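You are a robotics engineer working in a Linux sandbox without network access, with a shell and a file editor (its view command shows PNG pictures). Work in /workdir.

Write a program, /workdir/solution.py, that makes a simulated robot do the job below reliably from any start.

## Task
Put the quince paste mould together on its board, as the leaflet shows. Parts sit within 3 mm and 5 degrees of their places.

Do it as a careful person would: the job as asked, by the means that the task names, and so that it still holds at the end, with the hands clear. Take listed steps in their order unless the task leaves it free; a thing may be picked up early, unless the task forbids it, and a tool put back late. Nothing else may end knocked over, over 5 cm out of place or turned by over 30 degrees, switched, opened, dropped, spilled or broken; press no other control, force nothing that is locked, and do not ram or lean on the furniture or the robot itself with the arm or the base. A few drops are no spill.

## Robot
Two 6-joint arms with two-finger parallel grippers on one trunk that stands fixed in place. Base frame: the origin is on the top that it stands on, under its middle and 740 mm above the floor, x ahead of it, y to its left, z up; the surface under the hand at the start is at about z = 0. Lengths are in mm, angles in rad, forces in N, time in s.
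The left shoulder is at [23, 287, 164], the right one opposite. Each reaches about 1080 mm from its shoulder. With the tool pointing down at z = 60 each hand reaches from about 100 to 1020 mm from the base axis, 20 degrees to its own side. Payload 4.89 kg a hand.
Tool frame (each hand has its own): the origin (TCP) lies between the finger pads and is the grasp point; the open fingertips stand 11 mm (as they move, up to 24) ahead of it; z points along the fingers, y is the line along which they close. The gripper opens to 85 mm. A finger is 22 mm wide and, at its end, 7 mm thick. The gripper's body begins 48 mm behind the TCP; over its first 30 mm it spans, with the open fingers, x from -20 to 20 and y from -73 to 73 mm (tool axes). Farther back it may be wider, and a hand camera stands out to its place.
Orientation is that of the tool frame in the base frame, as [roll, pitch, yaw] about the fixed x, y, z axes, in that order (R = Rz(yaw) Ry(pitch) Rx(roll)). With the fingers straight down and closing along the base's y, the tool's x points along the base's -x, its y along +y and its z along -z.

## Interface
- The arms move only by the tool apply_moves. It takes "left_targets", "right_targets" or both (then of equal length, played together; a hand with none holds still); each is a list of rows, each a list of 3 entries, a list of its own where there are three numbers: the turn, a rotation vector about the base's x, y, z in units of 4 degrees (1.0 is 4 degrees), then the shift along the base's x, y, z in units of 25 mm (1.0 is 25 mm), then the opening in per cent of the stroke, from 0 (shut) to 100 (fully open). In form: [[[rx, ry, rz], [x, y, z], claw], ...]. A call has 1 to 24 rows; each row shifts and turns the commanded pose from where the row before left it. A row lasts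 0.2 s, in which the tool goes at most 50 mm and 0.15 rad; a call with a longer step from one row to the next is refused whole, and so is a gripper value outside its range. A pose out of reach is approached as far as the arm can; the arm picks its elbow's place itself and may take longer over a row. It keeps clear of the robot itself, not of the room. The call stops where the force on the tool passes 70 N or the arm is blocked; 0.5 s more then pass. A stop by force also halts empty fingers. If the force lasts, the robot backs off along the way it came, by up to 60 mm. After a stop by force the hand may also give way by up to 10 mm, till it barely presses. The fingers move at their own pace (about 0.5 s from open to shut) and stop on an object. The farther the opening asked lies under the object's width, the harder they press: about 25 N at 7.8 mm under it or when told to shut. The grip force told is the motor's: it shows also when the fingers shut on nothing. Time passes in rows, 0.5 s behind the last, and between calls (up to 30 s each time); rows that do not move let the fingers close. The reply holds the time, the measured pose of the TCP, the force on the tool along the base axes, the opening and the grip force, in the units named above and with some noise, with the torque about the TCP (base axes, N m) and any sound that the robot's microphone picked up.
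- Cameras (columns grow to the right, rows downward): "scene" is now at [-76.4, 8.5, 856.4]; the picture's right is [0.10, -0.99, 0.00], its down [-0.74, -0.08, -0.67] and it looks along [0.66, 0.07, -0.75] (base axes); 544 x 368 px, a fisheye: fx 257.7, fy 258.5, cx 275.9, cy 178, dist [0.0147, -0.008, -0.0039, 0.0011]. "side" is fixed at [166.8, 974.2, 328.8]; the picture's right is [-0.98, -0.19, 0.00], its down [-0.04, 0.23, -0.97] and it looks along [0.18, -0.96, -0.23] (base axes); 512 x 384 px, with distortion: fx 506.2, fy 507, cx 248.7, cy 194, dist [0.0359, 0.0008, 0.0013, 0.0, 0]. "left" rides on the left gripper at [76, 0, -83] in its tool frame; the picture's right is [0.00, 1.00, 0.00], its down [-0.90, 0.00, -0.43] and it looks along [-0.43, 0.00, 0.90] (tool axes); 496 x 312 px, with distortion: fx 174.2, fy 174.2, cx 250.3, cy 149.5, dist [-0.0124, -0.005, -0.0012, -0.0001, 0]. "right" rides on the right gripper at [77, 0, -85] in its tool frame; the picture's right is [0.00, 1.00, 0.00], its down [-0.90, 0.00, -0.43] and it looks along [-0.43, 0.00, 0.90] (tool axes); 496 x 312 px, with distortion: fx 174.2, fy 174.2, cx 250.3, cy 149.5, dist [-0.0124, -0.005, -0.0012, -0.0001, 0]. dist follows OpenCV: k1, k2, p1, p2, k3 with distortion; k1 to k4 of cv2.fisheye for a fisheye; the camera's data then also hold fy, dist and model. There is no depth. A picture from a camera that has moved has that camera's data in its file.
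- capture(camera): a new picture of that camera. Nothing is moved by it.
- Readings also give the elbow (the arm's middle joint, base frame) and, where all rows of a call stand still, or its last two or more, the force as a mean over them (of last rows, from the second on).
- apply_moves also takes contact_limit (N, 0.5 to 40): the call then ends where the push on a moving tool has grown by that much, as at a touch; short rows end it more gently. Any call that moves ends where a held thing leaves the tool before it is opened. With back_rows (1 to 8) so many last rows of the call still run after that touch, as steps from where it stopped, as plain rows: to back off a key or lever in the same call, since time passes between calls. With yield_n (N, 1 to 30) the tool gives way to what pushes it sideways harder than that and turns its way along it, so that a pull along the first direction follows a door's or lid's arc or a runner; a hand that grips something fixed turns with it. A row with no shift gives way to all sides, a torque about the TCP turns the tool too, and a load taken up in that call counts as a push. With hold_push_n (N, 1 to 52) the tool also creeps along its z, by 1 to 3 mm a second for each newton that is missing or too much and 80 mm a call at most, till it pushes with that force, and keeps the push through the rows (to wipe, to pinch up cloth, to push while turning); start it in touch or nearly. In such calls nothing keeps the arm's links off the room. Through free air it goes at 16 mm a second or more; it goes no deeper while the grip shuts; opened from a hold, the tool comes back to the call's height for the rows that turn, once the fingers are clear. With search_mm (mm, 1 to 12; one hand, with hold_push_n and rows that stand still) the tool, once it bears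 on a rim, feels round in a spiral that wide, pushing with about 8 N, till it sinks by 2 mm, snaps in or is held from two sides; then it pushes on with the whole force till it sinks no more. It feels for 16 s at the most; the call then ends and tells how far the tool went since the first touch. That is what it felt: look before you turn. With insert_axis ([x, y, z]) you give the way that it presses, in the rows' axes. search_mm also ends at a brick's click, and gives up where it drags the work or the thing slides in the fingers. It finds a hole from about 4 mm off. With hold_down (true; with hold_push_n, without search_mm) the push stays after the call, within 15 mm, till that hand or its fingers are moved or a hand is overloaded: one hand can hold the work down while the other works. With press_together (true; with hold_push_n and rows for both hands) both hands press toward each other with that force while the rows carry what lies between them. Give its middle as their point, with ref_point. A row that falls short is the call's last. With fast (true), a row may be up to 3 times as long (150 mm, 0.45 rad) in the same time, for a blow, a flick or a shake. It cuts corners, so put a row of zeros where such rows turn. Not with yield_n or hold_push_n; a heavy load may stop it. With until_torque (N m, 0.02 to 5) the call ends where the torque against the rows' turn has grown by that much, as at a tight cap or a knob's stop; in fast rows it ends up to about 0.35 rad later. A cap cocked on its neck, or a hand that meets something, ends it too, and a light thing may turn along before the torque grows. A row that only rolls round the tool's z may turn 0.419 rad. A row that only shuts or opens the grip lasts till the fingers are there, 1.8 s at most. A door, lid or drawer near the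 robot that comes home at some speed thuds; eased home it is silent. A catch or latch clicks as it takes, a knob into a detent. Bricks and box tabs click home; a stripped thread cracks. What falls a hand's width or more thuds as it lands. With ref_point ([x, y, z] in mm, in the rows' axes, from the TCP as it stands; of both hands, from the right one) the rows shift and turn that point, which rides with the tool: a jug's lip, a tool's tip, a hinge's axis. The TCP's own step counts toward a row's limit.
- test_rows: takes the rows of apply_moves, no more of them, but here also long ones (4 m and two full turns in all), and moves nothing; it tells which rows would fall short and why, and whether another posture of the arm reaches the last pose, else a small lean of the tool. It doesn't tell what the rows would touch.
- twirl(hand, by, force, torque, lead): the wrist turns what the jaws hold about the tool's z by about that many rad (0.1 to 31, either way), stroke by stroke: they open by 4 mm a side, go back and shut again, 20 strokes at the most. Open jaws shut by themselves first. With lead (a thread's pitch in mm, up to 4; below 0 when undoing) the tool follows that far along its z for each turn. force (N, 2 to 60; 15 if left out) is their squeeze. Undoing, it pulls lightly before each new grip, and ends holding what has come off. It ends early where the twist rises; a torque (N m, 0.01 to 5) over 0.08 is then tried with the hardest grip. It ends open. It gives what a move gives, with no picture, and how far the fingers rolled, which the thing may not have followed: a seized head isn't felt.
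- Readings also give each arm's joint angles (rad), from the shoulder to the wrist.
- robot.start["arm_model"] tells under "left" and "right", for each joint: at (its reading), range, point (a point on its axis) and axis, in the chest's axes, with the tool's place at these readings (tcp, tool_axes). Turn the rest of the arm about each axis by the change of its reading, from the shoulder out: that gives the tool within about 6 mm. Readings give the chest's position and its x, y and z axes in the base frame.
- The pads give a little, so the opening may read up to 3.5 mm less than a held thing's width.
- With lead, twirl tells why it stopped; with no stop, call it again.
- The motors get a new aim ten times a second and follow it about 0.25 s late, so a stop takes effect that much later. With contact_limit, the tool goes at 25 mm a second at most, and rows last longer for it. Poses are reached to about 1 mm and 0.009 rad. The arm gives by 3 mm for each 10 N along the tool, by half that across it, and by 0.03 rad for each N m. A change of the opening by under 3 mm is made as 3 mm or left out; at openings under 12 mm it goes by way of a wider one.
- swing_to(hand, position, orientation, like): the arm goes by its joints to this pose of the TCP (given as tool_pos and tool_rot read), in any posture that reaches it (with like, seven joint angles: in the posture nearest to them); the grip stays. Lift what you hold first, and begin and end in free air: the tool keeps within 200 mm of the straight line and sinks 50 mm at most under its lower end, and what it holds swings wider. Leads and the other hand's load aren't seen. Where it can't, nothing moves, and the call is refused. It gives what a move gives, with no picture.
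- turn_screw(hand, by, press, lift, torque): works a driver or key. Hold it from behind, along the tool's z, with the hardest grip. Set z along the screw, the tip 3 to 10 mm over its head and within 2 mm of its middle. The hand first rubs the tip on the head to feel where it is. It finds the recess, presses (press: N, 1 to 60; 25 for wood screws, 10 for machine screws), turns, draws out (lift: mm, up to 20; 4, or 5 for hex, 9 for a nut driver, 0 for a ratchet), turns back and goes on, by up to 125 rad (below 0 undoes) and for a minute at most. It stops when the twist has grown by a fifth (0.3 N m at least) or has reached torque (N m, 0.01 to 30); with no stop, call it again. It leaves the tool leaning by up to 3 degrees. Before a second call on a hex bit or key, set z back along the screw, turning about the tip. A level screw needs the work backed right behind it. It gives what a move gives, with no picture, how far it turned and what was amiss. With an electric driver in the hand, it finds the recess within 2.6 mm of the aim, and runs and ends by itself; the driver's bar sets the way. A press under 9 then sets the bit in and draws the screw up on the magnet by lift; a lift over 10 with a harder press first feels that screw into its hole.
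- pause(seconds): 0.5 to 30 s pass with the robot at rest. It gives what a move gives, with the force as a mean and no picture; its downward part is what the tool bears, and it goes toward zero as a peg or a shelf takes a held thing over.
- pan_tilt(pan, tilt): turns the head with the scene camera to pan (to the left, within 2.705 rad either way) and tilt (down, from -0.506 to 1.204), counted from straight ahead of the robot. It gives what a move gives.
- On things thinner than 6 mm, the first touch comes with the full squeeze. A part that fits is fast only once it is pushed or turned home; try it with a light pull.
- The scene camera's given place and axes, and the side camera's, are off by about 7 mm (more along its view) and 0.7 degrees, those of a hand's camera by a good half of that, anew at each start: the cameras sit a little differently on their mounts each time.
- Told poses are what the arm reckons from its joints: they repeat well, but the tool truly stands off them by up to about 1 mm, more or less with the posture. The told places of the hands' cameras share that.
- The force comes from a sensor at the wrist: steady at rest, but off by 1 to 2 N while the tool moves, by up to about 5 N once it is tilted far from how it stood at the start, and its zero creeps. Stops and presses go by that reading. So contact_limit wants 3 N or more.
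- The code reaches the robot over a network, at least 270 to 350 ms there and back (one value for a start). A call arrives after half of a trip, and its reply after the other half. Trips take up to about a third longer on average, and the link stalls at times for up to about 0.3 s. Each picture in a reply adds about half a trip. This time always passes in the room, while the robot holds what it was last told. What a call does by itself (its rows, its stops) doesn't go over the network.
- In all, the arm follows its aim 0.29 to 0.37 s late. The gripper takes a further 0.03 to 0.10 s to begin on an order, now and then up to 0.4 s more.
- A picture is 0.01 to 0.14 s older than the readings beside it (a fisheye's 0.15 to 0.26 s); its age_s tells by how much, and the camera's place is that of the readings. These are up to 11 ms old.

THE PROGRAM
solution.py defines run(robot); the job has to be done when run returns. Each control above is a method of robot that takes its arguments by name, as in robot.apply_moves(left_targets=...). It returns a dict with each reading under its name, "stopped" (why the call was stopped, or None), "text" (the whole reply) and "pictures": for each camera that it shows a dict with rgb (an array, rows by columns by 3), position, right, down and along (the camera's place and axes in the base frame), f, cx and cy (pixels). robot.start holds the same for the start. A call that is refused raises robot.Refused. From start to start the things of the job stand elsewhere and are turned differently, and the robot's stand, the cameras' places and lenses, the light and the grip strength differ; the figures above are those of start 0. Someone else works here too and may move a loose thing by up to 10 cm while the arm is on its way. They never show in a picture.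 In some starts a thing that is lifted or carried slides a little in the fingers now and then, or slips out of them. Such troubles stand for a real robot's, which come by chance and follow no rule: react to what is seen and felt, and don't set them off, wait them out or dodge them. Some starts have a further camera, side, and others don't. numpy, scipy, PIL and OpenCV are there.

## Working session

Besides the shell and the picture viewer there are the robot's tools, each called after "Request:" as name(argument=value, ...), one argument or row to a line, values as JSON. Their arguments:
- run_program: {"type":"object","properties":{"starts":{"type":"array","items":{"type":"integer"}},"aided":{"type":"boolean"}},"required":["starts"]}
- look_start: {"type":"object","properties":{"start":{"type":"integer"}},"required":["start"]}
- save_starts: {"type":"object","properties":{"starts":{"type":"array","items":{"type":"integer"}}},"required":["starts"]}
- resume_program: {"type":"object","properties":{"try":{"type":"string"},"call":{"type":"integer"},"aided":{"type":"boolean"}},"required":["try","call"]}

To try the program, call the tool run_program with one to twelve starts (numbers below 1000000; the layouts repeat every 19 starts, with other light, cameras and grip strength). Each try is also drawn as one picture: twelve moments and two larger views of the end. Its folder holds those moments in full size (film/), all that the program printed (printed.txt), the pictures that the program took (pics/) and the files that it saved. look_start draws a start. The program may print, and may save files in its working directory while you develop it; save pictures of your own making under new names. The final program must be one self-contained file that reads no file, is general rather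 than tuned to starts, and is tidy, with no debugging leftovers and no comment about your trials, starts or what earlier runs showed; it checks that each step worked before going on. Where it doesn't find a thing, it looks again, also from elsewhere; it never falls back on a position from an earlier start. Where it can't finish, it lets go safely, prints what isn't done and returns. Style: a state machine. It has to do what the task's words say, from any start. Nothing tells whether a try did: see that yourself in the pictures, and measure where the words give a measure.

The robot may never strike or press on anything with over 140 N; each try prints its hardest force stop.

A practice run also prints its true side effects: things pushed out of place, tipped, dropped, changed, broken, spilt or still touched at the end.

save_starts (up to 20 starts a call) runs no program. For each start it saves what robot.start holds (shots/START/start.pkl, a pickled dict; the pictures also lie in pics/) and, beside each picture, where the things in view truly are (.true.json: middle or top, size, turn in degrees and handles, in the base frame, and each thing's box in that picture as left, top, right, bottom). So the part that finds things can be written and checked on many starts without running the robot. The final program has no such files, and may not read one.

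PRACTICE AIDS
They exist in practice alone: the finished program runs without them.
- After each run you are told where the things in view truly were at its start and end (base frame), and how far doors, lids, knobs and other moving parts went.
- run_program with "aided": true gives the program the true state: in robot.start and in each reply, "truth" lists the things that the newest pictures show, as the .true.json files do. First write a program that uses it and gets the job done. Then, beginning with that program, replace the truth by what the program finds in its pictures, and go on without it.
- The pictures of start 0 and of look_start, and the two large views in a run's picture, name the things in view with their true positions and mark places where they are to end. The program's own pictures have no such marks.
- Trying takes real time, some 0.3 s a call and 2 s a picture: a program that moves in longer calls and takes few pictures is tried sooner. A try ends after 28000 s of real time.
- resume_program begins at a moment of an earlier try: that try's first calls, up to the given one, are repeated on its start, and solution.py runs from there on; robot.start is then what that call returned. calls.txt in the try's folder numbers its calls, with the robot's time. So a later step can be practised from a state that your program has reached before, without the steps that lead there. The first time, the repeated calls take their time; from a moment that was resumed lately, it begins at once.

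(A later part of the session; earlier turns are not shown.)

```bash
cd /workdir/dev; cat m4_arm.py m5_plan.py
```

```text
# ---------------------------------------------------------------- the arms

class Link:
    """Calls the robot and keeps its newest readings."""

    def __init__(self, robot):
        self.robot = robot
        self.readings = dict(robot.start)

    def call(self, name, **arguments):
        try:
            reply = getattr(self.robot, name)(**arguments)
        except self.robot.Refused as refusal:
            raise Hitch(f'{name} was refused: {refusal}') from None
        self.readings.update(reply)
        return reply

    def picture(self, camera):
        return self.call('capture', camera=camera)['pictures'][camera]


class Arm:
    STROKE = 85.0
    MAX_ROWS = 24
    MAX_ROW_TURN = 0.145
    MAX_TWIST = np.radians(160)
    REACH = (175, 900)

    def __init__(self, link, name):
        self.link, self.name = link, name
        self.side = 1 if name == 'left' else -1
        model = link.readings['arm_model'][name]
        self.base = np.array(model['point'][0][:2])
        self.offset = abs((np.array(model['tcp']) - model['point'][0]) @ model['axis'][1])
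        self.ready_pose = self.from_polar(0, 220, 520, 0)
        self.park_pose = self.from_polar(-self.side * np.radians(65), 200, 700, 0)
        self.opening = self.STROKE
        self.mount = np.eye(4)
        self.calibrated = False
        self.held_width = None
        self.hold = None

    def reading(self, name):
        return self.link.readings[f'{self.name}_{name}']

    @property
    def pose(self):
        rotation = Rotation.from_euler('xyz', self.reading('tool_rot'))
        return frame(self.reading('tool_pos'), rotation.as_matrix())

    @property
    def parked(self):
        return gap_between(self.pose, self.park_pose)[0] < 10

    def view(self):
        picture = self.link.picture(self.name)
        self.check_hold()
        return View(picture, self.mount, self.pose, self.reading('width'))

    def polar(self, pose):
        """A pose as the arm's heading, its reach, the height and the wrist's twist."""
        x, y = pose[:2, 3] - self.base
        distance = max(np.hypot(x, y), self.offset + 1)
        heading = wrap(np.arctan2(y, x) + self.side * np.arcsin(self.offset / distance))
        (xx, xy), (yx, yy) = (pose @ FINGERS_DOWN)[:2, :2]
        return np.array([heading, np.sqrt(distance ** 2 - self.offset ** 2), pose[2, 3],
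                         wrap(np.arctan2(yx - xy, xx + yy) - heading)])

    def from_polar(self, heading, reach, z, twist):
        return (upright(*self.base, z, heading) @ upright(reach, -self.side * self.offset, 0, twist)
                @ FINGERS_DOWN)

    def in_range(self, pose):
        _, reach, _, twist = self.polar(pose)
        return self.REACH[0] < reach < self.REACH[1] and abs(twist) < self.MAX_TWIST

    def arc(self, *corners):
        """Poses past the corners that swing round the arm's base and never wind the wrist up."""
        path = []
        for start, end in zip(corners, corners[1:]):
            a, b = self.polar(start), self.polar(end)
            lean_a = turn_of((inverse(self.from_polar(*a)) @ start)[:3, :3])
            lean_b = turn_of((inverse(self.from_polar(*b)) @ end)[:3, :3])
            heading, reach, z, twist = b - a
            length = np.linalg.norm([heading * (max(a[1], b[1]) + 50), reach, z])
            angle = abs(heading + twist) + np.linalg.norm(lean_b - lean_a)
            count = int(np.ceil(max(length / 36, angle / 0.14) - 1e-3))
            path += [self.from_polar(*(a + (b - a) * share))
                     @ frame(rotation=turn(lean_a + (lean_b - lean_a) * share))
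                     for share in np.linspace(0, 1, count + 1)[1:]]
        return path[:-1] + [corners[-1]]

    def row(self, start, end, share=1.0):
        rotation = np.degrees(turn_of(end[:3, :3] @ start[:3, :3].T)) / 4
        shift = (end[:3, 3] - start[:3, 3]) / 25
        return [(rotation * share).tolist(), (shift * share).tolist(), 100 * self.opening / self.STROKE]

    def check_hold(self, stopped=None):
        if self.held_width is not None and (self.reading('width') < self.held_width - 3
                                            or 'left the tool' in (stopped or '')):
            self.held_width = None
            raise Slipped(f'the {self.name} hand has lost its part')

    def send(self, rows, **options):
        """Plays rows and returns why they were stopped, or None."""
        for first in range(0, len(rows), self.MAX_ROWS):
            targets = {f'{self.name}_targets': rows[first:first + self.MAX_ROWS]}
            stopped = self.link.call('apply_moves', **targets, **options)['stopped']
            self.check_hold(stopped)
            if stopped:
                return stopped
        return None

    def stay(self, rows=1, **options):
        return self.send([self.row(self.pose, self.pose)] * rows, **options)

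    def play(self, path, step=45, **options):
        rows = []
        for start, end in zip([self.pose] + path, path):
            distance, angle = gap_between(start, end)
            count = int(np.ceil(max(distance / step, angle / self.MAX_ROW_TURN, 1)))
            rows += [self.row(start, end, 1 / count)] * count
        return self.send(rows, **options)

    def go(self, path, step=45):
        """Moves through free air and makes sure that the hand has arrived."""
        for way in (path, path[-1:]):
            stopped = self.play(way, step)
            distance, angle = gap_between(self.pose, path[-1])
            if not stopped and distance < 2 and angle < 0.03:
                return
            if stopped or distance > 20 or angle > 0.2:
                break
        raise Hitch(stopped or f'the {self.name} hand fell short')

    def feel(self, goal, force):
        """Moves slowly to the goal; tells whether something was touched on the way."""
        return self.play([goal], step=5, contact_limit=force) is not None

    def press_down(self, force, **options):
        self.stay(3, hold_push_n=force, insert_axis=[0, 0, -1], **options)

    def open(self, opening):
        self.held_width = self.hold = None
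        self.opening = min(opening, self.STROKE)
        self.stay()

    def shut_on(self, width):
        self.open(0)
        if not -4 < self.reading('width') - width < 2.5:
            self.open(width + 14)
            raise Hitch(f'the {self.name} hand has missed its part')
        self.held_width = self.reading('width')

    def reaches(self, path):
        picks = np.unique(np.linspace(0, len(path) - 1, self.MAX_ROWS).round().astype(int))
        poses = [self.pose] + [path[pick] for pick in picks]
        rows = [self.row(a, b) for a, b in zip(poses, poses[1:])]
        try:
            return 'every row is in reach' in self.link.call('test_rows', **{f'{self.name}_targets': rows})['text']
        except Hitch:
            return False


# ---------------------------------------------------------------- keeping clear

def shell(sections, spacing):
    """Points on a body given by its cross-sections: (z, x from, x to, y from, y to)."""
    sections, points = np.array(sections, float), []
    for a, b in zip(sections, sections[1:]):
        for z, x0, x1, y0, y1 in np.linspace(a, b, int(np.abs(b - a).max() / spacing) + 2):
            points += [(x, y, z) for x in np.linspace(x0, x1, int((x1 - x0) / spacing) + 2) for y in (y0, y1)]
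            points += [(x, y, z) for y in np.linspace(y0, y1, int((y1 - y0) / spacing) + 2) for x in (x0, x1)]
    return np.array(points)


@functools.lru_cache(maxsize=None)
def hand_shell(opening):
    """Points on the fingers, the gripper, its camera and the wrist, in the tool's frame."""
    half, tips = opening / 2, finger_tips(opening)
    flare = np.interp(opening, (0, 35, 85), (64, 70, 77))
    pad = shell([(tips, -11, 11, half, half + 7), (tips - 6, -11, 11, half, half + 14),
                 (tips - 39, -11, 11, half, half + 14)], 5)
    links = shell([(tips - 40, -19, 19, half, half + 14), (tips - 45, -19, 19, half, half + 33),
                   (tips - 89, -20, 20, 0, flare), (tips - 101, -20, 20, 0, flare)], 9)
    finger = np.vstack([pad, links])
    return np.vstack([finger, finger * (1, -1, 1),
                      shell([(-80, -58, 102, -24, 24), (-170, -58, 102, -40, 40)], 16),
                      shell([(-170, -45, 45, -45, 45), (-290, -45, 45, -45, 45)], 24)])


def part_shell(kind, hold):
    shape = shape_of(kind)
    return apply(hold, np.vstack([shape.centres, shape.edges[:, :3]]))


def loaded_shell(kind, hold, width):
    return np.vstack([hand_shell(round(width)), part_shell(kind, hold)])


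class Room:
    """Tells how far a hand and its load stay from the table, the things and the robot's own body."""
    POST_RADIUS = 60
    BASE_RADIUS, BASE_TOP = 76, 240
    SHOULDER_RADIUS, SHOULDER_OFFSET, SHOULDER_HEIGHT = 80, 138, 164
    MARGINS = ((20, 5), (12, 5), (10, None))  # The clearance wanted, and of how many of the ways.

    def __init__(self, arm, other, things):
        self.arm, self.other, self.things = arm, other, things
        self.other_hand = cKDTree(apply(other.pose, hand_shell(round(other.reading('width')))))

    def gaps(self, path, points):
        """The clearance at each pose of a path."""
        poses = np.array(path)
        cloud = points @ poses[:, :3, :3].transpose(0, 2, 1) + poses[:, None, :3, 3]
        gaps = [thing.distance(cloud) for thing in self.things]
        gaps += [cloud[..., 2] + 2, np.linalg.norm(cloud[..., :2], axis=-1) - self.POST_RADIUS]
        if not self.other.parked:
            gaps.append(self.other_hand.query(cloud, distance_upper_bound=25)[0] - 3)
        for arm, tools in ((self.arm, path), (self.other, [self.other.pose])):
            gaps.append(np.maximum(np.linalg.norm(cloud[..., :2] - arm.base, axis=-1) - self.BASE_RADIUS,
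                                   cloud[..., 2] - self.BASE_TOP))
            shoulders = [apply(upright(*arm.base, self.SHOULDER_HEIGHT, arm.polar(tool)[0]),
                               np.array([[0, -arm.side * self.SHOULDER_OFFSET, 0]])) for tool in tools]
            gaps.append(np.linalg.norm(cloud - shoulders, axis=-1) - self.SHOULDER_RADIUS)
        return np.min([gap.min(1) for gap in gaps], axis=0)

    def ways(self, start, goal):
        """Paths from start to goal: the straight one, then higher ones and detours."""
        arm = self.arm
        yield arm.arc(start, goal)
        a, b = arm.polar(start), arm.polar(goal)
        low = max(a[2], b[2])
        levels = sorted({low, low + 40, max(low + 40, 280), max(low + 40, 400)})
        for level in levels:
            yield arm.arc(start, at_height(start, level), at_height(goal, level), goal)
        for level, heading, reach, twists in itertools.product(
                levels, ((a[0] + b[0]) / 2, a[0], b[0]), (300, 200, 450), ((a[3], b[3]), (b[3], b[3]), (a[3], a[3]))):
            detour = [arm.from_polar(heading, reach, level, twist) for twist in twists]
            yield arm.arc(start, raised(start, min(level - a[2], 100)), *detour,
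                          raised(goal, min(level - b[2], 100)), goal)

    def route(self, goal, points, margin=2, lead=()):
        """The lead, then the first way on to the goal that is clear and that the arm can follow."""
        arm = self.arm
        lead = list(lead) or (arm.arc(arm.pose, arm.ready_pose) if arm.parked else [])
        ends = (lead[-1] if lead else arm.pose, goal)
        end_gaps = self.gaps(ends, points)
        if arm.in_range(goal) and end_gaps[1] > margin:
            clear = (path for wanted, count in self.MARGINS for path in itertools.islice(self.ways(*ends), count)
                     if self.is_clear(path, points, wanted, zip(ends, end_gaps)))
            for path in itertools.islice(clear, 8):
                if arm.reaches(lead + path):
                    return lead + path
        raise NoWay(f'the {arm.name} hand has no clear way')

    def is_clear(self, path, points, wanted, ends):
        """Near its ends a path may be as tight as they are."""
        places = np.array(path)[:, :3, 3]
        needed = np.min([gap - 1.5 + np.linalg.norm(places - end[:3, 3], axis=1) / 6 for end, gap in ends],
                        axis=0).clip(max=wanted)
        return all((self.gaps(path, points[::stride]) >= needed).all() for stride in (9, 1))


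# ---------------------------------------------------------------- grips

GRIP_DEPTH = dict(side=34, wall=31, bar=22, lid=20)
HANDLE_WIDTH = 16


class Grip(NamedTuple):
    """A way to hold a part: the tool's pose in the part's frame."""
    tool: np.ndarray
    width: float
    depth: float
    from_top: bool
    cost: float

    @property
    def opening(self):
        return min(round(self.width) + 14, 85)

    def backed(self, tool):
        """Where the fingers are clear of the part."""
        return tool @ frame((0, 0, -self.depth - 14))


@functools.lru_cache(maxsize=None)
def grips_on(kind):
    """Grips across each span that fits between the fingers, from all round the part."""
    shape, axes, grips = shape_of(kind), np.eye(3), []
    slides = [slide for slide in (0, 12, -12, 25, -25, 50, -50, 75, -75) if kind != 'lid' or abs(slide) < 15]
    for across, entry, way, flip in itertools.product(range(3), range(3), (1, -1), (1, -1)):
        from_top = (across, entry, way) == (1, 2, -1)
        width = HANDLE_WIDTH if kind == 'lid' else shape.size[across]
        if across == entry or width > 81 or (kind == 'lid' and not from_top):
            continue
        along = 3 - across - entry
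        y, z = flip * axes[across], way * axes[entry]
        depth = min(GRIP_DEPTH[kind], shape.size[entry] - 2.2)
        for slide, pitch, shallow in itertools.product(slides, (0, 20, -20, 40, -40), (0, 1)):
            if abs(slide) > shape.size[along] / 2 - 12 or (shallow and depth < 10):
                continue
            reach = depth * (1 - 0.4 * shallow) - 11 * abs(np.sin(np.radians(pitch)))
            tips = shape.middle + slide * axes[along] + z * (reach - shape.size[entry] / 2)
            tool = (frame(tips, np.c_[np.cross(y, z), y, z]) @ frame(rotation=turn([0, np.radians(pitch), 0]))
                    @ frame((0, 0, -finger_tips(width))))
            cost = abs(slide) / 20 + abs(pitch) / 10 + 2 * shallow + (width > 75) * 3
            grips.append(Grip(tool, width, depth / np.cos(np.radians(pitch)), from_top, cost))
    return sorted(grips, key=lambda grip: grip.cost)


def hands_fit(first, second):
    """Whether a second hand can take the part while the first holds it."""
    if np.linalg.norm(first.tool[:3, 2] - second.tool[:3, 2]) < 1:
        return False
    holding = cKDTree(apply(first.tool, np.vstack([hand_shell(round(first.width)), hand_shell(first.opening)])))
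    taking = apply(second.tool, hand_shell(second.opening))
    return holding.query(taking, distance_upper_bound=10)[0].min() > 8


def symmetries(kind):
    """The turns about its middle that leave a part looking the same."""
    return box_turns(kind)[:dict(side=1, wall=4).get(kind, 2)]


def box_turns(kind):
    middle = frame(shape_of(kind).middle)
    return [middle @ np.diag([*signs, 1]) @ inverse(middle)
            for signs in ((1, 1, 1), (-1, -1, 1), (1, -1, -1), (-1, 1, -1))]
```

```bash
cd /workdir/dev; sed -n 1,300p m6_job.py
```

```text
# ---------------------------------------------------------------- the job

KIT = ('leaflet', 'board', 'long_rack', 'lid', 'short_rack', 'bar', 'bar')
HEAD_POSES = ((0, 1.2), (0, 1.0), (0.35, 1.1), (-0.35, 1.1))
ENTRY_DEPTH = dict(side=14, wall=62, bar=24, lid=6)
MAX_SETBACKS = 14
MAX_STATES = 160

# How far a pose may be off, along and about x, y and z.
ROUGHLY = (6, 6, 0, 0, 0, 0.06)
CLOSELY = (1, 1, 0, 0, 0, 0.005)
ANYHOW = (3, 3, 2, 0.03, 0.03, 0.03)
IN_FINGERS = (1.5, 0.7, 1.5, 0.004, 0.01, 0.005)
ON_MOUNT = (4, 4, 4, 0.008, 0.008, 0.008)

# Where a hand looks from: quarter turns from a thing's length, height over it, offset to the side.
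CALIBRATION_TOUR = ((0, 250, 0), (0, 130, 60), (1, 150, -60), (2, 130, 60), (2, 250, -60), (-1, 150, 60))
INSPECTION_TOUR = ((1, 130, 0), (0, 130, 50))
CHECK_TOUR = ((0, 130, 70), (0, 130, -70))
SEARCH_TOUR = ((0, 240, 0), (0, 170, 80), (1, 170, 80), (1, 170, -80), (2, 170, 80))


class State(enum.Enum):
    SURVEY = enum.auto()
    CHOOSE = enum.auto()
    INSPECT = enum.auto()
    PICK = enum.auto()
    HAND_OVER = enum.auto()
    INSERT = enum.auto()
    CHECK = enum.auto()
    SEARCH = enum.auto()
    BACK_OFF = enum.auto()
    FINISH = enum.auto()


class Plan(NamedTuple):
    """Which hand takes which part, and how."""
    cost: float
    arm: Arm
    part: Thing
    symmetry: np.ndarray
    lean: np.ndarray
    grip: Grip

    @property
    def tool(self):
        return self.part.pose @ self.symmetry @ self.lean @ self.grip.tool


class Job:
    def __init__(self, robot):
        self.link = Link(robot)
        self.arms = [Arm(self.link, name) for name in ('left', 'right')]
        self.table = self.board = None
        self.things = []
        self.part = self.plan = None
        self.failed_plans = []
        self.views = []

    def run(self):
        state, setbacks = State.SURVEY, 0
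        for _ in range(MAX_STATES):
            try:
                state = getattr(self, state.name.lower())()
            except Hitch as hitch:
                print(f'{state.name}: {hitch}')
                if self.plan and not isinstance(hitch, Slipped):
                    self.failed_plans.append(self.plan)
                state, setbacks = State.BACK_OFF, setbacks + 1
            if state is None:
                return
            if setbacks > MAX_SETBACKS:
                break
        self.give_up()

    # ------------------------------------------------------------ states

    def survey(self):
        """Finds the things with the head camera."""
        missing = list(KIT)
        self.things = []
        for view in self.head_views():
            self.table = find_table(view)
            for kind in list(missing):
                thing = Thing(kind, LEAFLET_LEAN if kind == 'leaflet' else np.eye(4), RACK_SEATS.get(kind, ()))
                search = self.search_for(thing, [view])
                if search.settle([search.sweep(self.table)], ROUGHLY).good:
                    self.things.append(thing)
                    missing.remove(kind)
            if not missing:
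                break
        if 'board' in missing:
            raise Hitch('the board is not in view')
        self.board = next(thing for thing in self.things if thing.kind == 'board')
        return State.CHOOSE

    def choose(self):
        """Picks the part for the next step, the hand and the grip."""
        if not self.steps_left:
            return State.FINISH
        parts = self.parts_for(self.seat.kind)
        if not parts:
            self.part = Thing(self.seat.kind, self.board.pose)
            return State.SEARCH
        self.plan = self.best_plan(parts)
        self.arm = self.plan.arm
        needed = [self.arm] if self.plan.grip.from_top else self.arms
        for arm in needed:
            if not arm.calibrated:
                self.calibrate(arm)
                return State.CHOOSE
        return State.INSPECT

    def inspect(self):
        """Measures the part and its neighbours from near by."""
        part = self.plan.part
        rack, seat = self.rack_of(part)
        views = self.tour(self.arm, part, INSPECTION_TOUR)
        self.refresh(views)
        if rack:
            part.pose = rack.pose @ seat.pose
            rack.load = tuple(other for other in rack.load if other != seat)
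            self.things.append(part)
        self.part = part
        if not self.measure(part, views):
            return State.SEARCH
        self.views, self.plan = views, self.best_plan([part])
        ready = self.plan.arm is self.arm and (self.plan.grip.from_top or self.other(self.arm).calibrated)
        return State.PICK if ready else State.CHOOSE

    def pick(self):
        """Has a last look at the part, grips it and lifts it clear."""
        arm, part, grip = self.arm, self.part, self.plan.grip
        arm.open(grip.opening)
        self.travel(arm, grip.backed(self.plan.tool))
        view, before = arm.view(), part.pose
        if not self.search_for(part, [view]).settle([before], ANYHOW).good or gap_between(before, part.pose)[0] > 8:
            part.pose = before
            raise Hitch(f'the {part.kind} is not where it was')
        self.measure(part, self.views + [view])
        arm.go([grip.backed(self.plan.tool)])
        if arm.feel(self.plan.tool, 6):
            raise Hitch(f'the hand has touched something on its way to the {part.kind}')
        arm.shut_on(grip.width)
        arm.hold = inverse(grip.tool)
        self.lift(arm)
        return State.INSERT if grip.from_top else State.HAND_OVER

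    def hand_over(self):
        """Passes a part that could not be taken from its top to the other hand, which does."""
        giver, taker = self.arm, self.other(self.arm)
        self.measure_hold(giver, giver.view())
        for meeting, grip in itertools.islice(self.meetings(giver, taker), 8):
            try:
                self.travel(giver, meeting @ inverse(giver.hold))
                taker.open(grip.opening)
                self.travel(taker, grip.backed(meeting @ grip.tool) @ frame((0, 0, -20)))
                break
            except NoWay:
                continue
        else:
            raise Hitch('the hands cannot meet')
        self.measure_hold(giver, giver.view())
        if taker.feel(giver.pose @ giver.hold @ grip.tool, 6):
            raise Hitch('the hands have touched')
        taker.shut_on(grip.width)
        taker.hold, self.arm = inverse(grip.tool), taker
        giver.open(self.plan.grip.opening)
        giver.go([self.plan.grip.backed(giver.pose) @ frame((0, 0, -40))])
        self.park(giver)
        return State.INSERT

    def insert(self):
        """Carries the part over its seat, lines it up by sight and lowers it by feel."""
        arm = self.arm
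        for _ in range(4):
            self.travel(arm, self.hover_pose(arm.hold))
            view = arm.view()
            self.measure_hold(arm, view)
            self.measure_board([view])
            put = self.put_pose(arm.hold)
            if np.linalg.norm(put[:2, 3] - arm.pose[:2, 3]) > 8:
                continue
            if self.lower(arm, put):
                self.release(arm)
                return State.CHECK
            self.lift(arm)
        raise Hitch(f'the {self.seat.kind} does not go in')

    def check(self):
        """Makes sure that the part sits in its place."""
        self.part.pose = self.board.pose @ self.seat.pose
        views = self.tour(self.arm, self.part, CHECK_TOUR)
        self.measure_board(views)
        if self.search_for(self.part, views).settle([self.board.pose @ self.seat.pose], ANYHOW).good and self.book():
            return State.CHOOSE
        return State.SEARCH

    def search(self):
        """Looks for a part that has fallen or is not where it was thought to be."""
        part = self.part
        self.things = self.besides(part)
        for spot in self.hiding_places(part):
            arm = min(self.arms, key=lambda arm: (not self.sees(arm, spot), arm is not self.arm))
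            if not arm.calibrated:
                self.calibrate(arm)
            self.arm = arm
            views = self.tour(arm, Thing(part.kind, upright(*spot, 0, yaw_of(self.board.pose))), SEARCH_TOUR)
            self.refresh(views)
            if self.locate(part, views, spot):
                self.things.append(part)
                self.book()
                return State.CHOOSE
        raise Hitch(f'the {part.kind} is not to be found')

    def back_off(self):
        """Gets both hands empty and clear after a hitch."""
        self.plan = None
        for arm in sorted(self.arms, key=lambda arm: arm.held_width is not None):
            if arm.hold is not None:
                self.part.pose = arm.pose @ arm.hold
            if arm.held_width is not None:
                self.put_down(arm)
            elif not arm.parked:
                self.release(arm)
        if self.board is None:
            return State.SURVEY
        return State.SEARCH if self.part else State.CHOOSE

    def finish(self):
        for arm in self.arms:
            self.park(arm)
        print('The mould is together.')

    def give_up(self):
        for step in (self.back_off, *[functools.partial(self.park, arm) for arm in self.arms]):
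            try:
                step()
            except Hitch as hitch:
                print(f'While letting go: {hitch}')
        print('Not in place:', ', '.join(seat.kind for seat in self.steps_left) or 'nothing')

    # ------------------------------------------------------------ what is known

    @property
    def steps_left(self):
        return [seat for seat in STEPS if self.board is None or seat not in self.board.load]

    @property
    def seat(self):
        return self.steps_left[0]

    def other(self, arm):
        return self.arms[arm is self.arms[0]]

    def besides(self, thing):
        return [other for other in self.things if other is not thing]

    def spots_near(self, point, radius):
        return self.table[np.linalg.norm(self.table[:, :2] - point[:2], axis=1) < radius]

    def parts_for(self, kind):
        """The loose parts of a kind or, if there are none, those in the racks."""
        return ([thing for thing in self.things if thing.kind == kind]
                or [Thing(kind, rack.pose @ seat.pose) for rack in self.besides(self.board)
                    for seat in rack.load if seat.kind == kind])

    def rack_of(self, part):
        for rack in self.besides(self.board):
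            for seat in rack.load:
                if np.allclose(rack.pose @ seat.pose, part.pose):
                    return rack, seat
        return None, None

    def put_pose(self, hold):
        return self.board.pose @ self.seat.pose @ inverse(hold)

    def hover_pose(self, hold):
        return raised(self.put_pose(hold), self.board.shape.size[2] + 22 - self.seat.z)

    def book(self):
        """Counts the part as done if it sits in a free seat of its kind."""
        part = self.part
        for seat, symmetry in itertools.product(self.steps_left, symmetries(part.kind)):
            errors = (apply(part.pose @ symmetry, part.shape.corners)
                      - apply(self.board.pose @ seat.pose, part.shape.corners))
            if seat.kind == part.kind and errors[:, 2].max() < 2.5 and np.abs(errors).max() < 3.5:
                self.board.load += (seat,)
                self.things = self.besides(part)
                self.part, self.plan, self.failed_plans = None, None, []
                return True
        return False

    # ------------------------------------------------------------ looking

    def search_for(self, thing, views):
        return Search(thing, views, self.besides(thing), self.table)
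```

```bash
cd /workdir/dev; sed -n 300,570p m6_job.py; cat d7_dev.py d8_drop.py fake.py t20.py t21.py
```

```text
        return Search(thing, views, self.besides(thing), self.table)

    def head_views(self):
        for arm in self.arms:
            self.park(arm)
        for pan, tilt in HEAD_POSES:
            self.link.call('pan_tilt', pan=pan, tilt=tilt)
            self.link.call('pause', seconds=0.5)
            yield View(self.link.picture('scene'))

    @staticmethod
    def sees(arm, spot):
        return 200 < arm.polar(frame((*spot, 0)))[1] < 740

    def tour(self, arm, thing, stations):
        """Pictures of a thing from those of the stations that the hand gets to."""
        self.park(self.other(arm))
        arm.open(arm.STROKE)
        top = apply(thing.pose, thing.shape.corners)[:, 2].max()
        heading, twist = arm.polar(frame(thing.middle))[0], arm.polar(arm.pose)[3]
        yaw = min(yaw_of(thing.pose) + np.array([0, np.pi]), key=lambda yaw: abs(wrap(yaw - heading) - twist))
        views = []
        for quarters, height, aside in stations:
            for about, ahead in ((0, 35), (np.pi, 35), (0, -35), (np.pi, -35)):
                try:
                    self.travel(arm, upright(*thing.middle[:2], top + height, yaw + quarters * np.pi / 2)
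                                @ upright(0, aside, 0, about) @ frame((ahead, 0, 0)) @ FINGERS_DOWN, margin=15)
                except NoWay:
                    continue
                views.append(arm.view())
                break
        if len(views) < len(stations) / 2:
            raise Hitch(f'the {arm.name} hand gets no view of the {thing.kind}')
        return views

    def calibrate(self, arm):
        """Finds from views of the board how the hand's camera truly sits."""
        board, before = self.board, self.board.pose
        views = self.tour(arm, board, CALIBRATION_TOUR[:1])
        self.follow(board, views)
        if not self.other(arm).calibrated:
            for thing in self.besides(board):
                thing.pose = frame(board.pose[:3, 3] - before[:3, 3]) @ thing.pose
        views += self.tour(arm, board, CALIBRATION_TOUR[1:])
        align(board, views, self.besides(board), ROUGHLY, (20, *FAR, 1.5), mount_spread=ON_MOUNT)
        if self.search_for(board, views).support().edges < 0.7:
            raise Hitch('the board does not fit its pictures')
        arm.mount, arm.calibrated = inverse(views[0].told) @ views[0].pose, True
        self.refresh(views)

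    def follow(self, thing, views):
        """Brings the pose of a thing up to date where the pictures show that it is off."""
        search, before = self.search_for(thing, views), thing.pose
        spots, old = self.spots_near(thing.middle, 150), search.support()
        if old.extent < 60 or old.sure:
            return
        new = search.settle([before], ROUGHLY, FAR)
        if not new.good:
            new = search.settle([search.sweep(spots)], ROUGHLY, FAR)
        distance = min(np.linalg.norm(view.eye - thing.middle) for view in views)
        shift = np.abs(apply(thing.pose, thing.shape.corners) - apply(before, thing.shape.corners)).max()
        if not new.good or new.merit < old.merit or shift < (distance - 180) / 20:
            thing.pose = before

    def refresh(self, views):
        for thing in self.things:
            self.follow(thing, views)

    def measure(self, part, views):
        good = self.search_for(part, views).settle([part.pose], ANYHOW).good
        part.pose = levelled(part)
        return good

    def measure_board(self, views):
        self.follow(self.board, views)
        if not self.search_for(self.board, views).settle([self.board.pose], CLOSELY).good:
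            raise Hitch('the board is not where it was')

    def measure_hold(self, arm, view):
        """Finds how the part sits in the fingers; it may have slid down."""
        tool, part = arm.pose, self.part
        search = self.search_for(part, [view])
        as_gripped, pose = search.settle([tool @ arm.hold], IN_FINGERS, pivot=tool), part.pose
        support = search.settle([raised(tool @ arm.hold, -by) for by in (3, 6, 9, 12, 16)], IN_FINGERS, pivot=tool)
        if support.total < as_gripped.total + 0.1:
            support, part.pose = as_gripped, pose
        if not support.good:
            raise Hitch(f'the {part.kind} sits askew in the fingers')
        arm.hold = inverse(tool) @ part.pose

    def hiding_places(self, part):
        """Where it was last, where the head camera sees the like of it, then all over the table."""
        yield part.middle[:2]
        for view in itertools.islice(self.head_views(), 2):
            align(self.board, [view], self.besides(self.board), (0,) * 6, FAR, mount_spread=ON_MOUNT)
            search = self.search_for(part, [view])
            search.settle(search.anywhere_near(self.table), ROUGHLY)
            yield part.middle[:2]
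        yield from np.array(list(itertools.product((450, 200), (0, 300, -300))), float)

    def locate(self, part, views, spot):
        search = self.search_for(part, views)
        seats = [holder.pose @ seat.pose for holder in self.things for seat in SEATS.get(holder.kind, ())
                 if seat.kind == part.kind and seat not in holder.load]
        search.settle(seats + search.anywhere_near(self.spots_near(spot, 200)), ANYHOW, (6, *NEAR))
        if not search.settle([part.pose @ turned for turned in box_turns(part.kind)], ANYHOW).good:
            return False
        part.pose = levelled(part)
        return True

    # ------------------------------------------------------------ planning

    def room(self, arm):
        for holder in self.arms:
            if holder.held_width is not None:
                self.part.pose = holder.pose @ holder.hold
        return Room(arm, self.other(arm), self.things if arm.held_width is None else self.besides(self.part))

    def plans(self, parts):
        """Ways to take one of the parts, the easiest first."""
        plans = []
        for part, arm in itertools.product(parts, self.arms):
            middle = frame(part.shape.middle)
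            reach = arm.polar(part.pose)[1]
            effort = (np.linalg.norm(part.middle - self.board.middle) / 200 + max(reach - 600, 0) / 100
                      + 0.5 * (arm is not self.arm))
            rolls = (0,) if self.rack_of(part)[0] else (0, 0.16, -0.16)
            for symmetry, roll in itertools.product(symmetries(part.kind), rolls):
                lean = middle @ frame(rotation=turn([roll, 0, 0])) @ inverse(middle)
                for grip in grips_on(part.kind):
                    tool = part.pose @ symmetry @ lean @ grip.tool
                    tilt = np.arccos(np.clip(-tool[2, 2], -1, 1))
                    if tilt > 0.95 or not arm.in_range(tool):
                        continue
                    cost = effort + grip.cost + 3 * tilt + 10 * abs(roll) + 0.1 * abs(arm.polar(tool)[3])
                    cost += sum(1.5 + 1.5 * (plan.grip is grip) for plan in self.failed_plans if plan.arm is arm)
                    cost += 0.2 * abs(arm.polar(self.put_pose(inverse(grip.tool)))[3]) if grip.from_top else 8
                    plans.append(Plan(cost, arm, part, symmetry, lean, grip))
        return sorted(plans, key=lambda plan: plan.cost)

    def best_plan(self, parts):
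        refusals = {arm: 0 for arm in self.arms}
        for plan in self.plans(parts):
            arm, grip, tool = plan.arm, plan.grip, plan.tool
            way_in = [grip.backed(tool), tool @ frame((0, 0, -grip.depth / 2)), tool]
            if refusals[arm] > 10 or self.room(arm).gaps(way_in, hand_shell(grip.opening)).min() < 2:
                continue
            if not (self.can_insert(arm, grip) if grip.from_top else any(self.second_grips(self.other(arm), grip))):
                continue
            self.park(self.other(arm))
            if self.has_way(plan):
                return plan
            refusals[arm] += 1
        raise Hitch(f'no hand can take the {parts[0].kind}')

    def has_way(self, plan):
        """Whether the hand gets to the part, and with it to the seat."""
        arm, grip, room = plan.arm, plan.grip, self.room(plan.arm)
        hold = inverse(grip.tool)
        try:
            path = room.route(grip.backed(plan.tool), hand_shell(grip.opening)) + [plan.tool, raised(plan.tool, 100)]
            if grip.from_top:
                path = room.route(self.hover_pose(hold), loaded_shell(plan.part.kind, hold, grip.width), lead=path)
                path.append(self.put_pose(hold))
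        except NoWay:
            return False
        return arm.reaches(path)

    def can_insert(self, arm, grip):
        put = self.put_pose(inverse(grip.tool))
        room = Room(arm, self.other(arm), [thing for thing in self.things if thing.kind in ('board', 'leaflet')])
        return arm.in_range(put) and room.gaps([put, raised(put, 40)], hand_shell(round(grip.width) + 8)).min() > 2

    def second_grips(self, taker, first):
        return (grip for grip in grips_on(self.seat.kind)
                if grip.from_top and grip.cost < 3 and hands_fit(first, grip) and self.can_insert(taker, grip))

    def meetings(self, giver, taker):
        """Poses of the part, over free table where possible, at which both hands lean alike."""
        spots = self.spots_near(self.board.middle, 320)[::17]
        freedom = np.min([thing.distance(spots + (0, 0, 15)) for thing in self.besides(self.part)], axis=0)
        spots = spots[np.argsort(np.abs(spots[:, 1]) / 2 + np.abs(spots[:, 0] - 350) / 4 - np.minimum(freedom, 80))]
        grips = list(itertools.islice(self.second_grips(taker, self.plan.grip), 2))
        for spot, grip, swing in itertools.product(spots[:40], grips, (0, 0.5, -0.5)):
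            ways = np.array([giver.hold[2, :3], grip.tool[:3, 2]])
            half = np.arccos(ways[0] @ ways[1]) / 2
            wanted = [(0, -arm.side * np.sin(half), -np.cos(half)) for arm in (giver, taker)]
            rotation = turn([0, 0, swing]) @ Rotation.align_vectors(wanted, ways)[0].as_matrix()
            meeting = frame(spot + (0, 0, 200), rotation) @ frame(-self.part.shape.middle)
            if giver.in_range(meeting @ inverse(giver.hold)):
                with contextlib.suppress(NoWay):
                    Room(taker, giver, self.besides(self.part)).route(meeting @ grip.tool, hand_shell(grip.opening), 20)
                    yield meeting, grip

    # ------------------------------------------------------------ moving

    def body(self, arm):
        """Points on the hand and on what it holds."""
        if arm.held_width is None:
            return hand_shell(round(arm.opening))
        return loaded_shell(self.part.kind, arm.hold, arm.held_width)

    def travel(self, arm, goal, margin=2):
        arm.go(self.room(arm).route(goal, self.body(arm), margin))

    def park(self, arm):
        if arm.parked:
            return
        if not self.things:
            arm.go([at_height(arm.pose, max(arm.pose[2, 3], 400))])
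        arm.go(self.room(arm).route(arm.ready_pose, self.body(arm)) + arm.arc(arm.ready_pose, arm.park_pose))

    def lift(self, arm):
        """Lifts the part, gently at first, till it hangs clear of everything."""
        room, start = self.room(arm), arm.pose
        heights = np.arange(60, 170, 10)
        clear = room.gaps([raised(start, height) for height in heights], part_shell(self.part.kind, arm.hold))
        if arm.feel(raised(start, 16), 25):
            raise Stuck(f'the {self.part.kind} is stuck')
        arm.go([raised(start, heights[np.argmax(np.minimum(clear, 20))])], step=25)

    def lower(self, arm, put):
        """Lowers the part, feeling round if it catches; tells whether it went in."""
        entry = ENTRY_DEPTH[self.seat.kind]
        arm.go([at_height(put, arm.pose[2, 3]), raised(put, entry + 12)])
        arm.feel(raised(put, 2), 10)
        height = np.inf
        while arm.pose[2, 3] < height - 1.5:
            height = arm.pose[2, 3]
            arm.press_down(10)
            if arm.pose[2, 3] < put[2, 3] + 2:
                return True
        arm.press_down(12, search_mm=3)
        return arm.pose[2, 3] < put[2, 3] + min(entry / 2, 6)

    def release(self, arm):
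        """Opens the fingers a little and draws the hand back."""
        arm.open(arm.reading('width') + 10)
        arm.play([arm.pose @ frame((0, 0, -55))], step=25)

    def put_down(self, arm):
        """Sets the part down on a free spot of the table, else where it is."""
        part = self.part
        with contextlib.suppress(Stuck):
            self.lift(arm)
            self.find_room_for(part, arm)
        arm.feel(at_height(arm.pose, 0), 6)
        part.pose = arm.pose @ arm.hold
        self.release(arm)

    def find_room_for(self, part, arm):
        """Carries the part to over the nearest free spot, with a face of it level."""
        room, body = self.room(arm), self.body(arm)
        down = np.eye(3)[np.abs(arm.hold[2, :3]).argmax()]
        down = part.pose[:3, :3] @ down * np.sign(arm.hold[2, :3] @ down)
        rotation = Rotation.align_vectors([(0, 0, -1)], [down])[0].as_matrix() @ part.pose[:3, :3]
        height = np.abs(rotation[2]) @ part.shape.size / 2
        spots = self.spots_near(part.middle, 300)[::7]
        for spot in spots[np.argsort(np.linalg.norm(spots - part.middle, axis=1))]:
            tool = frame(spot + (0, 0, height), rotation) @ frame(-part.shape.middle) @ inverse(arm.hold)
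            if room.gaps([raised(tool, 25)], body)[0] > 24 and room.gaps([raised(tool, 10)], body)[0] > 10:
                with contextlib.suppress(NoWay):
                    return self.travel(arm, raised(tool, 30))


def run(robot):
    Job(robot).run()


# ======== dev hooks
import pickle, time, traceback
_NAMES={'mould side':'side','cross wall':'wall','dark tie bar':'bar','mould lid':'lid','mould board':'board','leaflet':'leaflet','long rack':'long_rack','short rack':'short_rack'}
np.set_printoptions(precision=1,suppress=True,linewidth=170)
class _D: n=0; job=None; state=''; log=open('log.txt','w'); drops=0
def L(*a): print(f"{_D.job.link.readings['clock']:.0f}",*a,file=_D.log,flush=True)
def _six(T): return np.r_[T[:3,3],np.degrees(turn_of(T[:3,:3]))]
_pic=Link.picture
def _picture(s,cam):
    p=_pic(s,cam); j=_D.job; d=dict(p); d.update(tag=_D.state+' '+(j.steps_left[0].kind if j.steps_left else ''),cam=cam,truth=s.readings.get('truth'))
    for h in ('left','right'):
        for k in ('_tool_pos','_tool_rot','_width'): d[h+k]=s.readings[h+k]
    d['mount']={a.name:a.mount for a in j.arms}; d['things']=[(t.kind,t.pose.copy(),[tuple(x) for x in t.load],t is j.part) for t in j.things]; d['table']=None if j.table is None else (j.table[0],j.table[-1])
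    pickle.dump(d,open(f'cap{_D.n:03d}.pkl','wb')); L('  cap',_D.n,cam); _D.n+=1
    return p
Link.picture=_picture
_call=Link.call
def _c(s,name,**a):
    r=_call(s,name,**a)
    if name=='apply_moves' and (r['stopped'] or 'hold_push_n' in a):
        h='left' if 'left_targets' in a else 'right'
        L('  move',{k:v for k,v in a.items() if 'targ' not in k},r['stopped'],np.array(r[h+'_tool_pos']),r[h+'_ft_force'],r[h+'_width'],r['text'][:260].replace('\n',' ') if 'search_mm' in a else '')
    if name=='test_rows' and 'every row is in reach' not in r['text']: L('  test_rows',r['text'][:200].replace('\n',' '))
    return r
Link.call=_c
def _wrap(name):
    f=getattr(Job,name)
    def g(s):
        _D.job=s; _D.state=name; t=time.process_time(); L(name.upper())
        try: return f(s)
        except Hitch as e: L('HITCH',repr(e),[f'{x.name}:{x.lineno}' for x in traceback.extract_tb(e.__traceback__)[1:]]); raise
        finally:
            if time.process_time()-t>5: L('  cpu',round(time.process_time()-t,1))
    setattr(Job,name,g)
for _s in State: _wrap(_s.name.lower())
_settle=Search.settle
def _st(s,poses,*a,**k):
    p0=poses[0]; r=_settle(s,poses,*a,**k); th=s.thing; e=''
    tr=[x for x in (_D.job.link.readings.get('truth') or []) if _NAMES.get(x['name'])==th.kind]
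    if tr and th.kind in GRIP_DEPTH:
        x=min(tr,key=lambda x:np.linalg.norm(x['centre']-th.middle)); e=f"err {th.middle-x['centre']} tilt {x['tilt']}"
    L(f'  {th.kind} n={len(poses)} v={len(s.views)} c={r.colours:.2f} e={r.edges:.2f} m={r.merit:.0f} x={r.extent:.0f}','at',th.middle,'d',_six(inverse(p0)@th.pose),e); return r
Search.settle=_st
_bp=Job.best_plan
def _b(s,*a):
    p=_bp(s,*a); L('  plan',p.arm.name,round(p.cost,1),'top',p.grip.from_top,'w',p.grip.width,_six(p.grip.tool),'tilt',round(np.degrees(np.arccos(np.clip(-p.tool[2,2],-1,1)))),'lean',round(np.degrees(turn_of(p.lean[:3,:3])[0]))); return p
Job.best_plan=_b
_lo=Job.lower
def _l(s,arm,put):
    r=_lo(s,arm,put); L('  lowered',s.seat.kind,r,(inverse(s.board.pose@s.seat.pose)@arm.pose@arm.hold)[:3,3],'slid',round(inverse(arm.hold)[2,3]-s.plan.grip.tool[2,3],1)); return r
Job.lower=_l
_cal=Job.calibrate
def _ca(s,arm): _cal(s,arm); L('  mount',arm.name,_six(arm.mount),'board',_six(s.board.pose))
Job.calibrate=_ca
# ======== dev: deliberate drops
_DROP=dict(p=0.55,most=4,rng=None,armed=False,n=0)
_send=Arm.send
def _s2(arm,rows,**o):
    j=_D.job
    if _DROP['rng'] is None: _DROP['rng']=np.random.default_rng(int(arm.link.robot.start['pictures']['scene']['rgb'].sum())+SEED)
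    rng=_DROP['rng']
    if _DROP['armed'] and arm.held_width is not None and _D.state=='insert' and not o:
        _DROP['armed']=False; _DROP['n']+=1; rows=rows[:23]; k=rng.integers(0,len(rows)); w=min(100,100*(arm.held_width+6)/85)
        arm.link.call('apply_moves',**{arm.name+'_targets':rows[:k]+[[rows[k][0],rows[k][1],w]]}); L('  DROP',j.part.kind,k,len(rows),arm.pose[:3,3])
        return _send(arm,[arm.row(arm.pose,arm.pose)])
    return _send(arm,rows,**o)
Arm.send=_s2
_so=Arm.shut_on
def _s3(arm,w):
    _so(arm,w); _DROP['armed']=_D.state=='pick' and _DROP['n']<_DROP['most'] and _DROP['rng'].random()<_DROP['p']
Arm.shut_on=_s3
SEED=0
import sys,pickle,time,glob
exec(''.join(open('/workdir/dev/'+f).read() for f in ('m0_head.py','m1_geom.py','m2_parts.py','m3_vision.py','m4_arm.py','m5_plan.py','m6_job.py')),globals())
from caps import cap,caps,sheet
np.set_printoptions(precision=1,suppress=True,linewidth=170)
def six(T): return np.r_[T[:3,3],np.degrees(turn_of(T[:3,:3]))]
class Fake:
    class Refused(Exception): pass
    def __init__(s): s.start=pickle.load(open(sorted(glob.glob('/workdir/shots/*/start.pkl'))[0],'rb'))
    def test_rows(s,**a): return dict(text='every row is in reach')
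def setpose(j,arm,T):
    j.link.readings[arm.name+'_tool_pos']=T[:3,3]; j.link.readings[arm.name+'_tool_rot']=Rotation.from_matrix(T[:3,:3]).as_euler('xyz')
def job_at(i):
    c=cap(i); j=Job(Fake()); j.link.readings.update({k:v for k,v in c.items() if k.startswith(('left_','right_'))})
    j.things=[Thing(k,p,tuple(Seat(*x) for x in l)) for k,p,l,_ in c['things']]
    j.board=[t for t in j.things if t.kind=='board'][0]; j.part=([t for t,x in zip(j.things,c['things']) if x[3]]+[None])[0]
    a,b=c['table']; j.table=np.mgrid[a[0]:b[0]+1:10,a[1]:b[1]+1:10,0:1].reshape(3,-1).T
    for arm in j.arms:
        arm.mount=c['mount'][arm.name]; arm.calibrated=True
        if arm.name==c['cam']: j.arm=arm
        arm.go=lambda path,step=45,arm=arm: setpose(j,arm,path[-1])
        arm.send=lambda *a,**k: None
        arm.feel=lambda goal,f,arm=arm: setpose(j,arm,goal)
    return j
from fake import *
j=job_at(sys.argv[1]); p=j.best_plan([j.part]); arm=p.arm; print(arm.name,six(p.grip.tool),six(p.tool))
setpose(j,arm,p.tool); arm.hold=inverse(p.grip.tool); arm.held_width=p.grip.width; j.lift(arm)
goal=raised(j.put_pose(arm.hold),j.board.shape.size[2]+22-j.seat.z); room=j.room(arm); pts=j.body(arm)
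print(arm.polar(arm.pose)*(57.3,1,1,57.3),arm.polar(goal)*(57.3,1,1,57.3),room.gaps([arm.pose,goal],pts))
for k,path in enumerate(room.ways(arm.pose,goal)):
    if k<8 or k%12==0:
        g=room.gaps(path,pts); print(k,room.is_clear(path,pts,(arm.pose,goal),room.gaps([arm.pose,goal],pts)),g.round(),path[g.argmin()][:3,3])
from fake import *
for i in sys.argv[1:]:
    j=job_at(i); t=time.time(); p=j.best_plan([j.part]); print(p.arm.name,six(p.grip.tool),time.time()-t)
```

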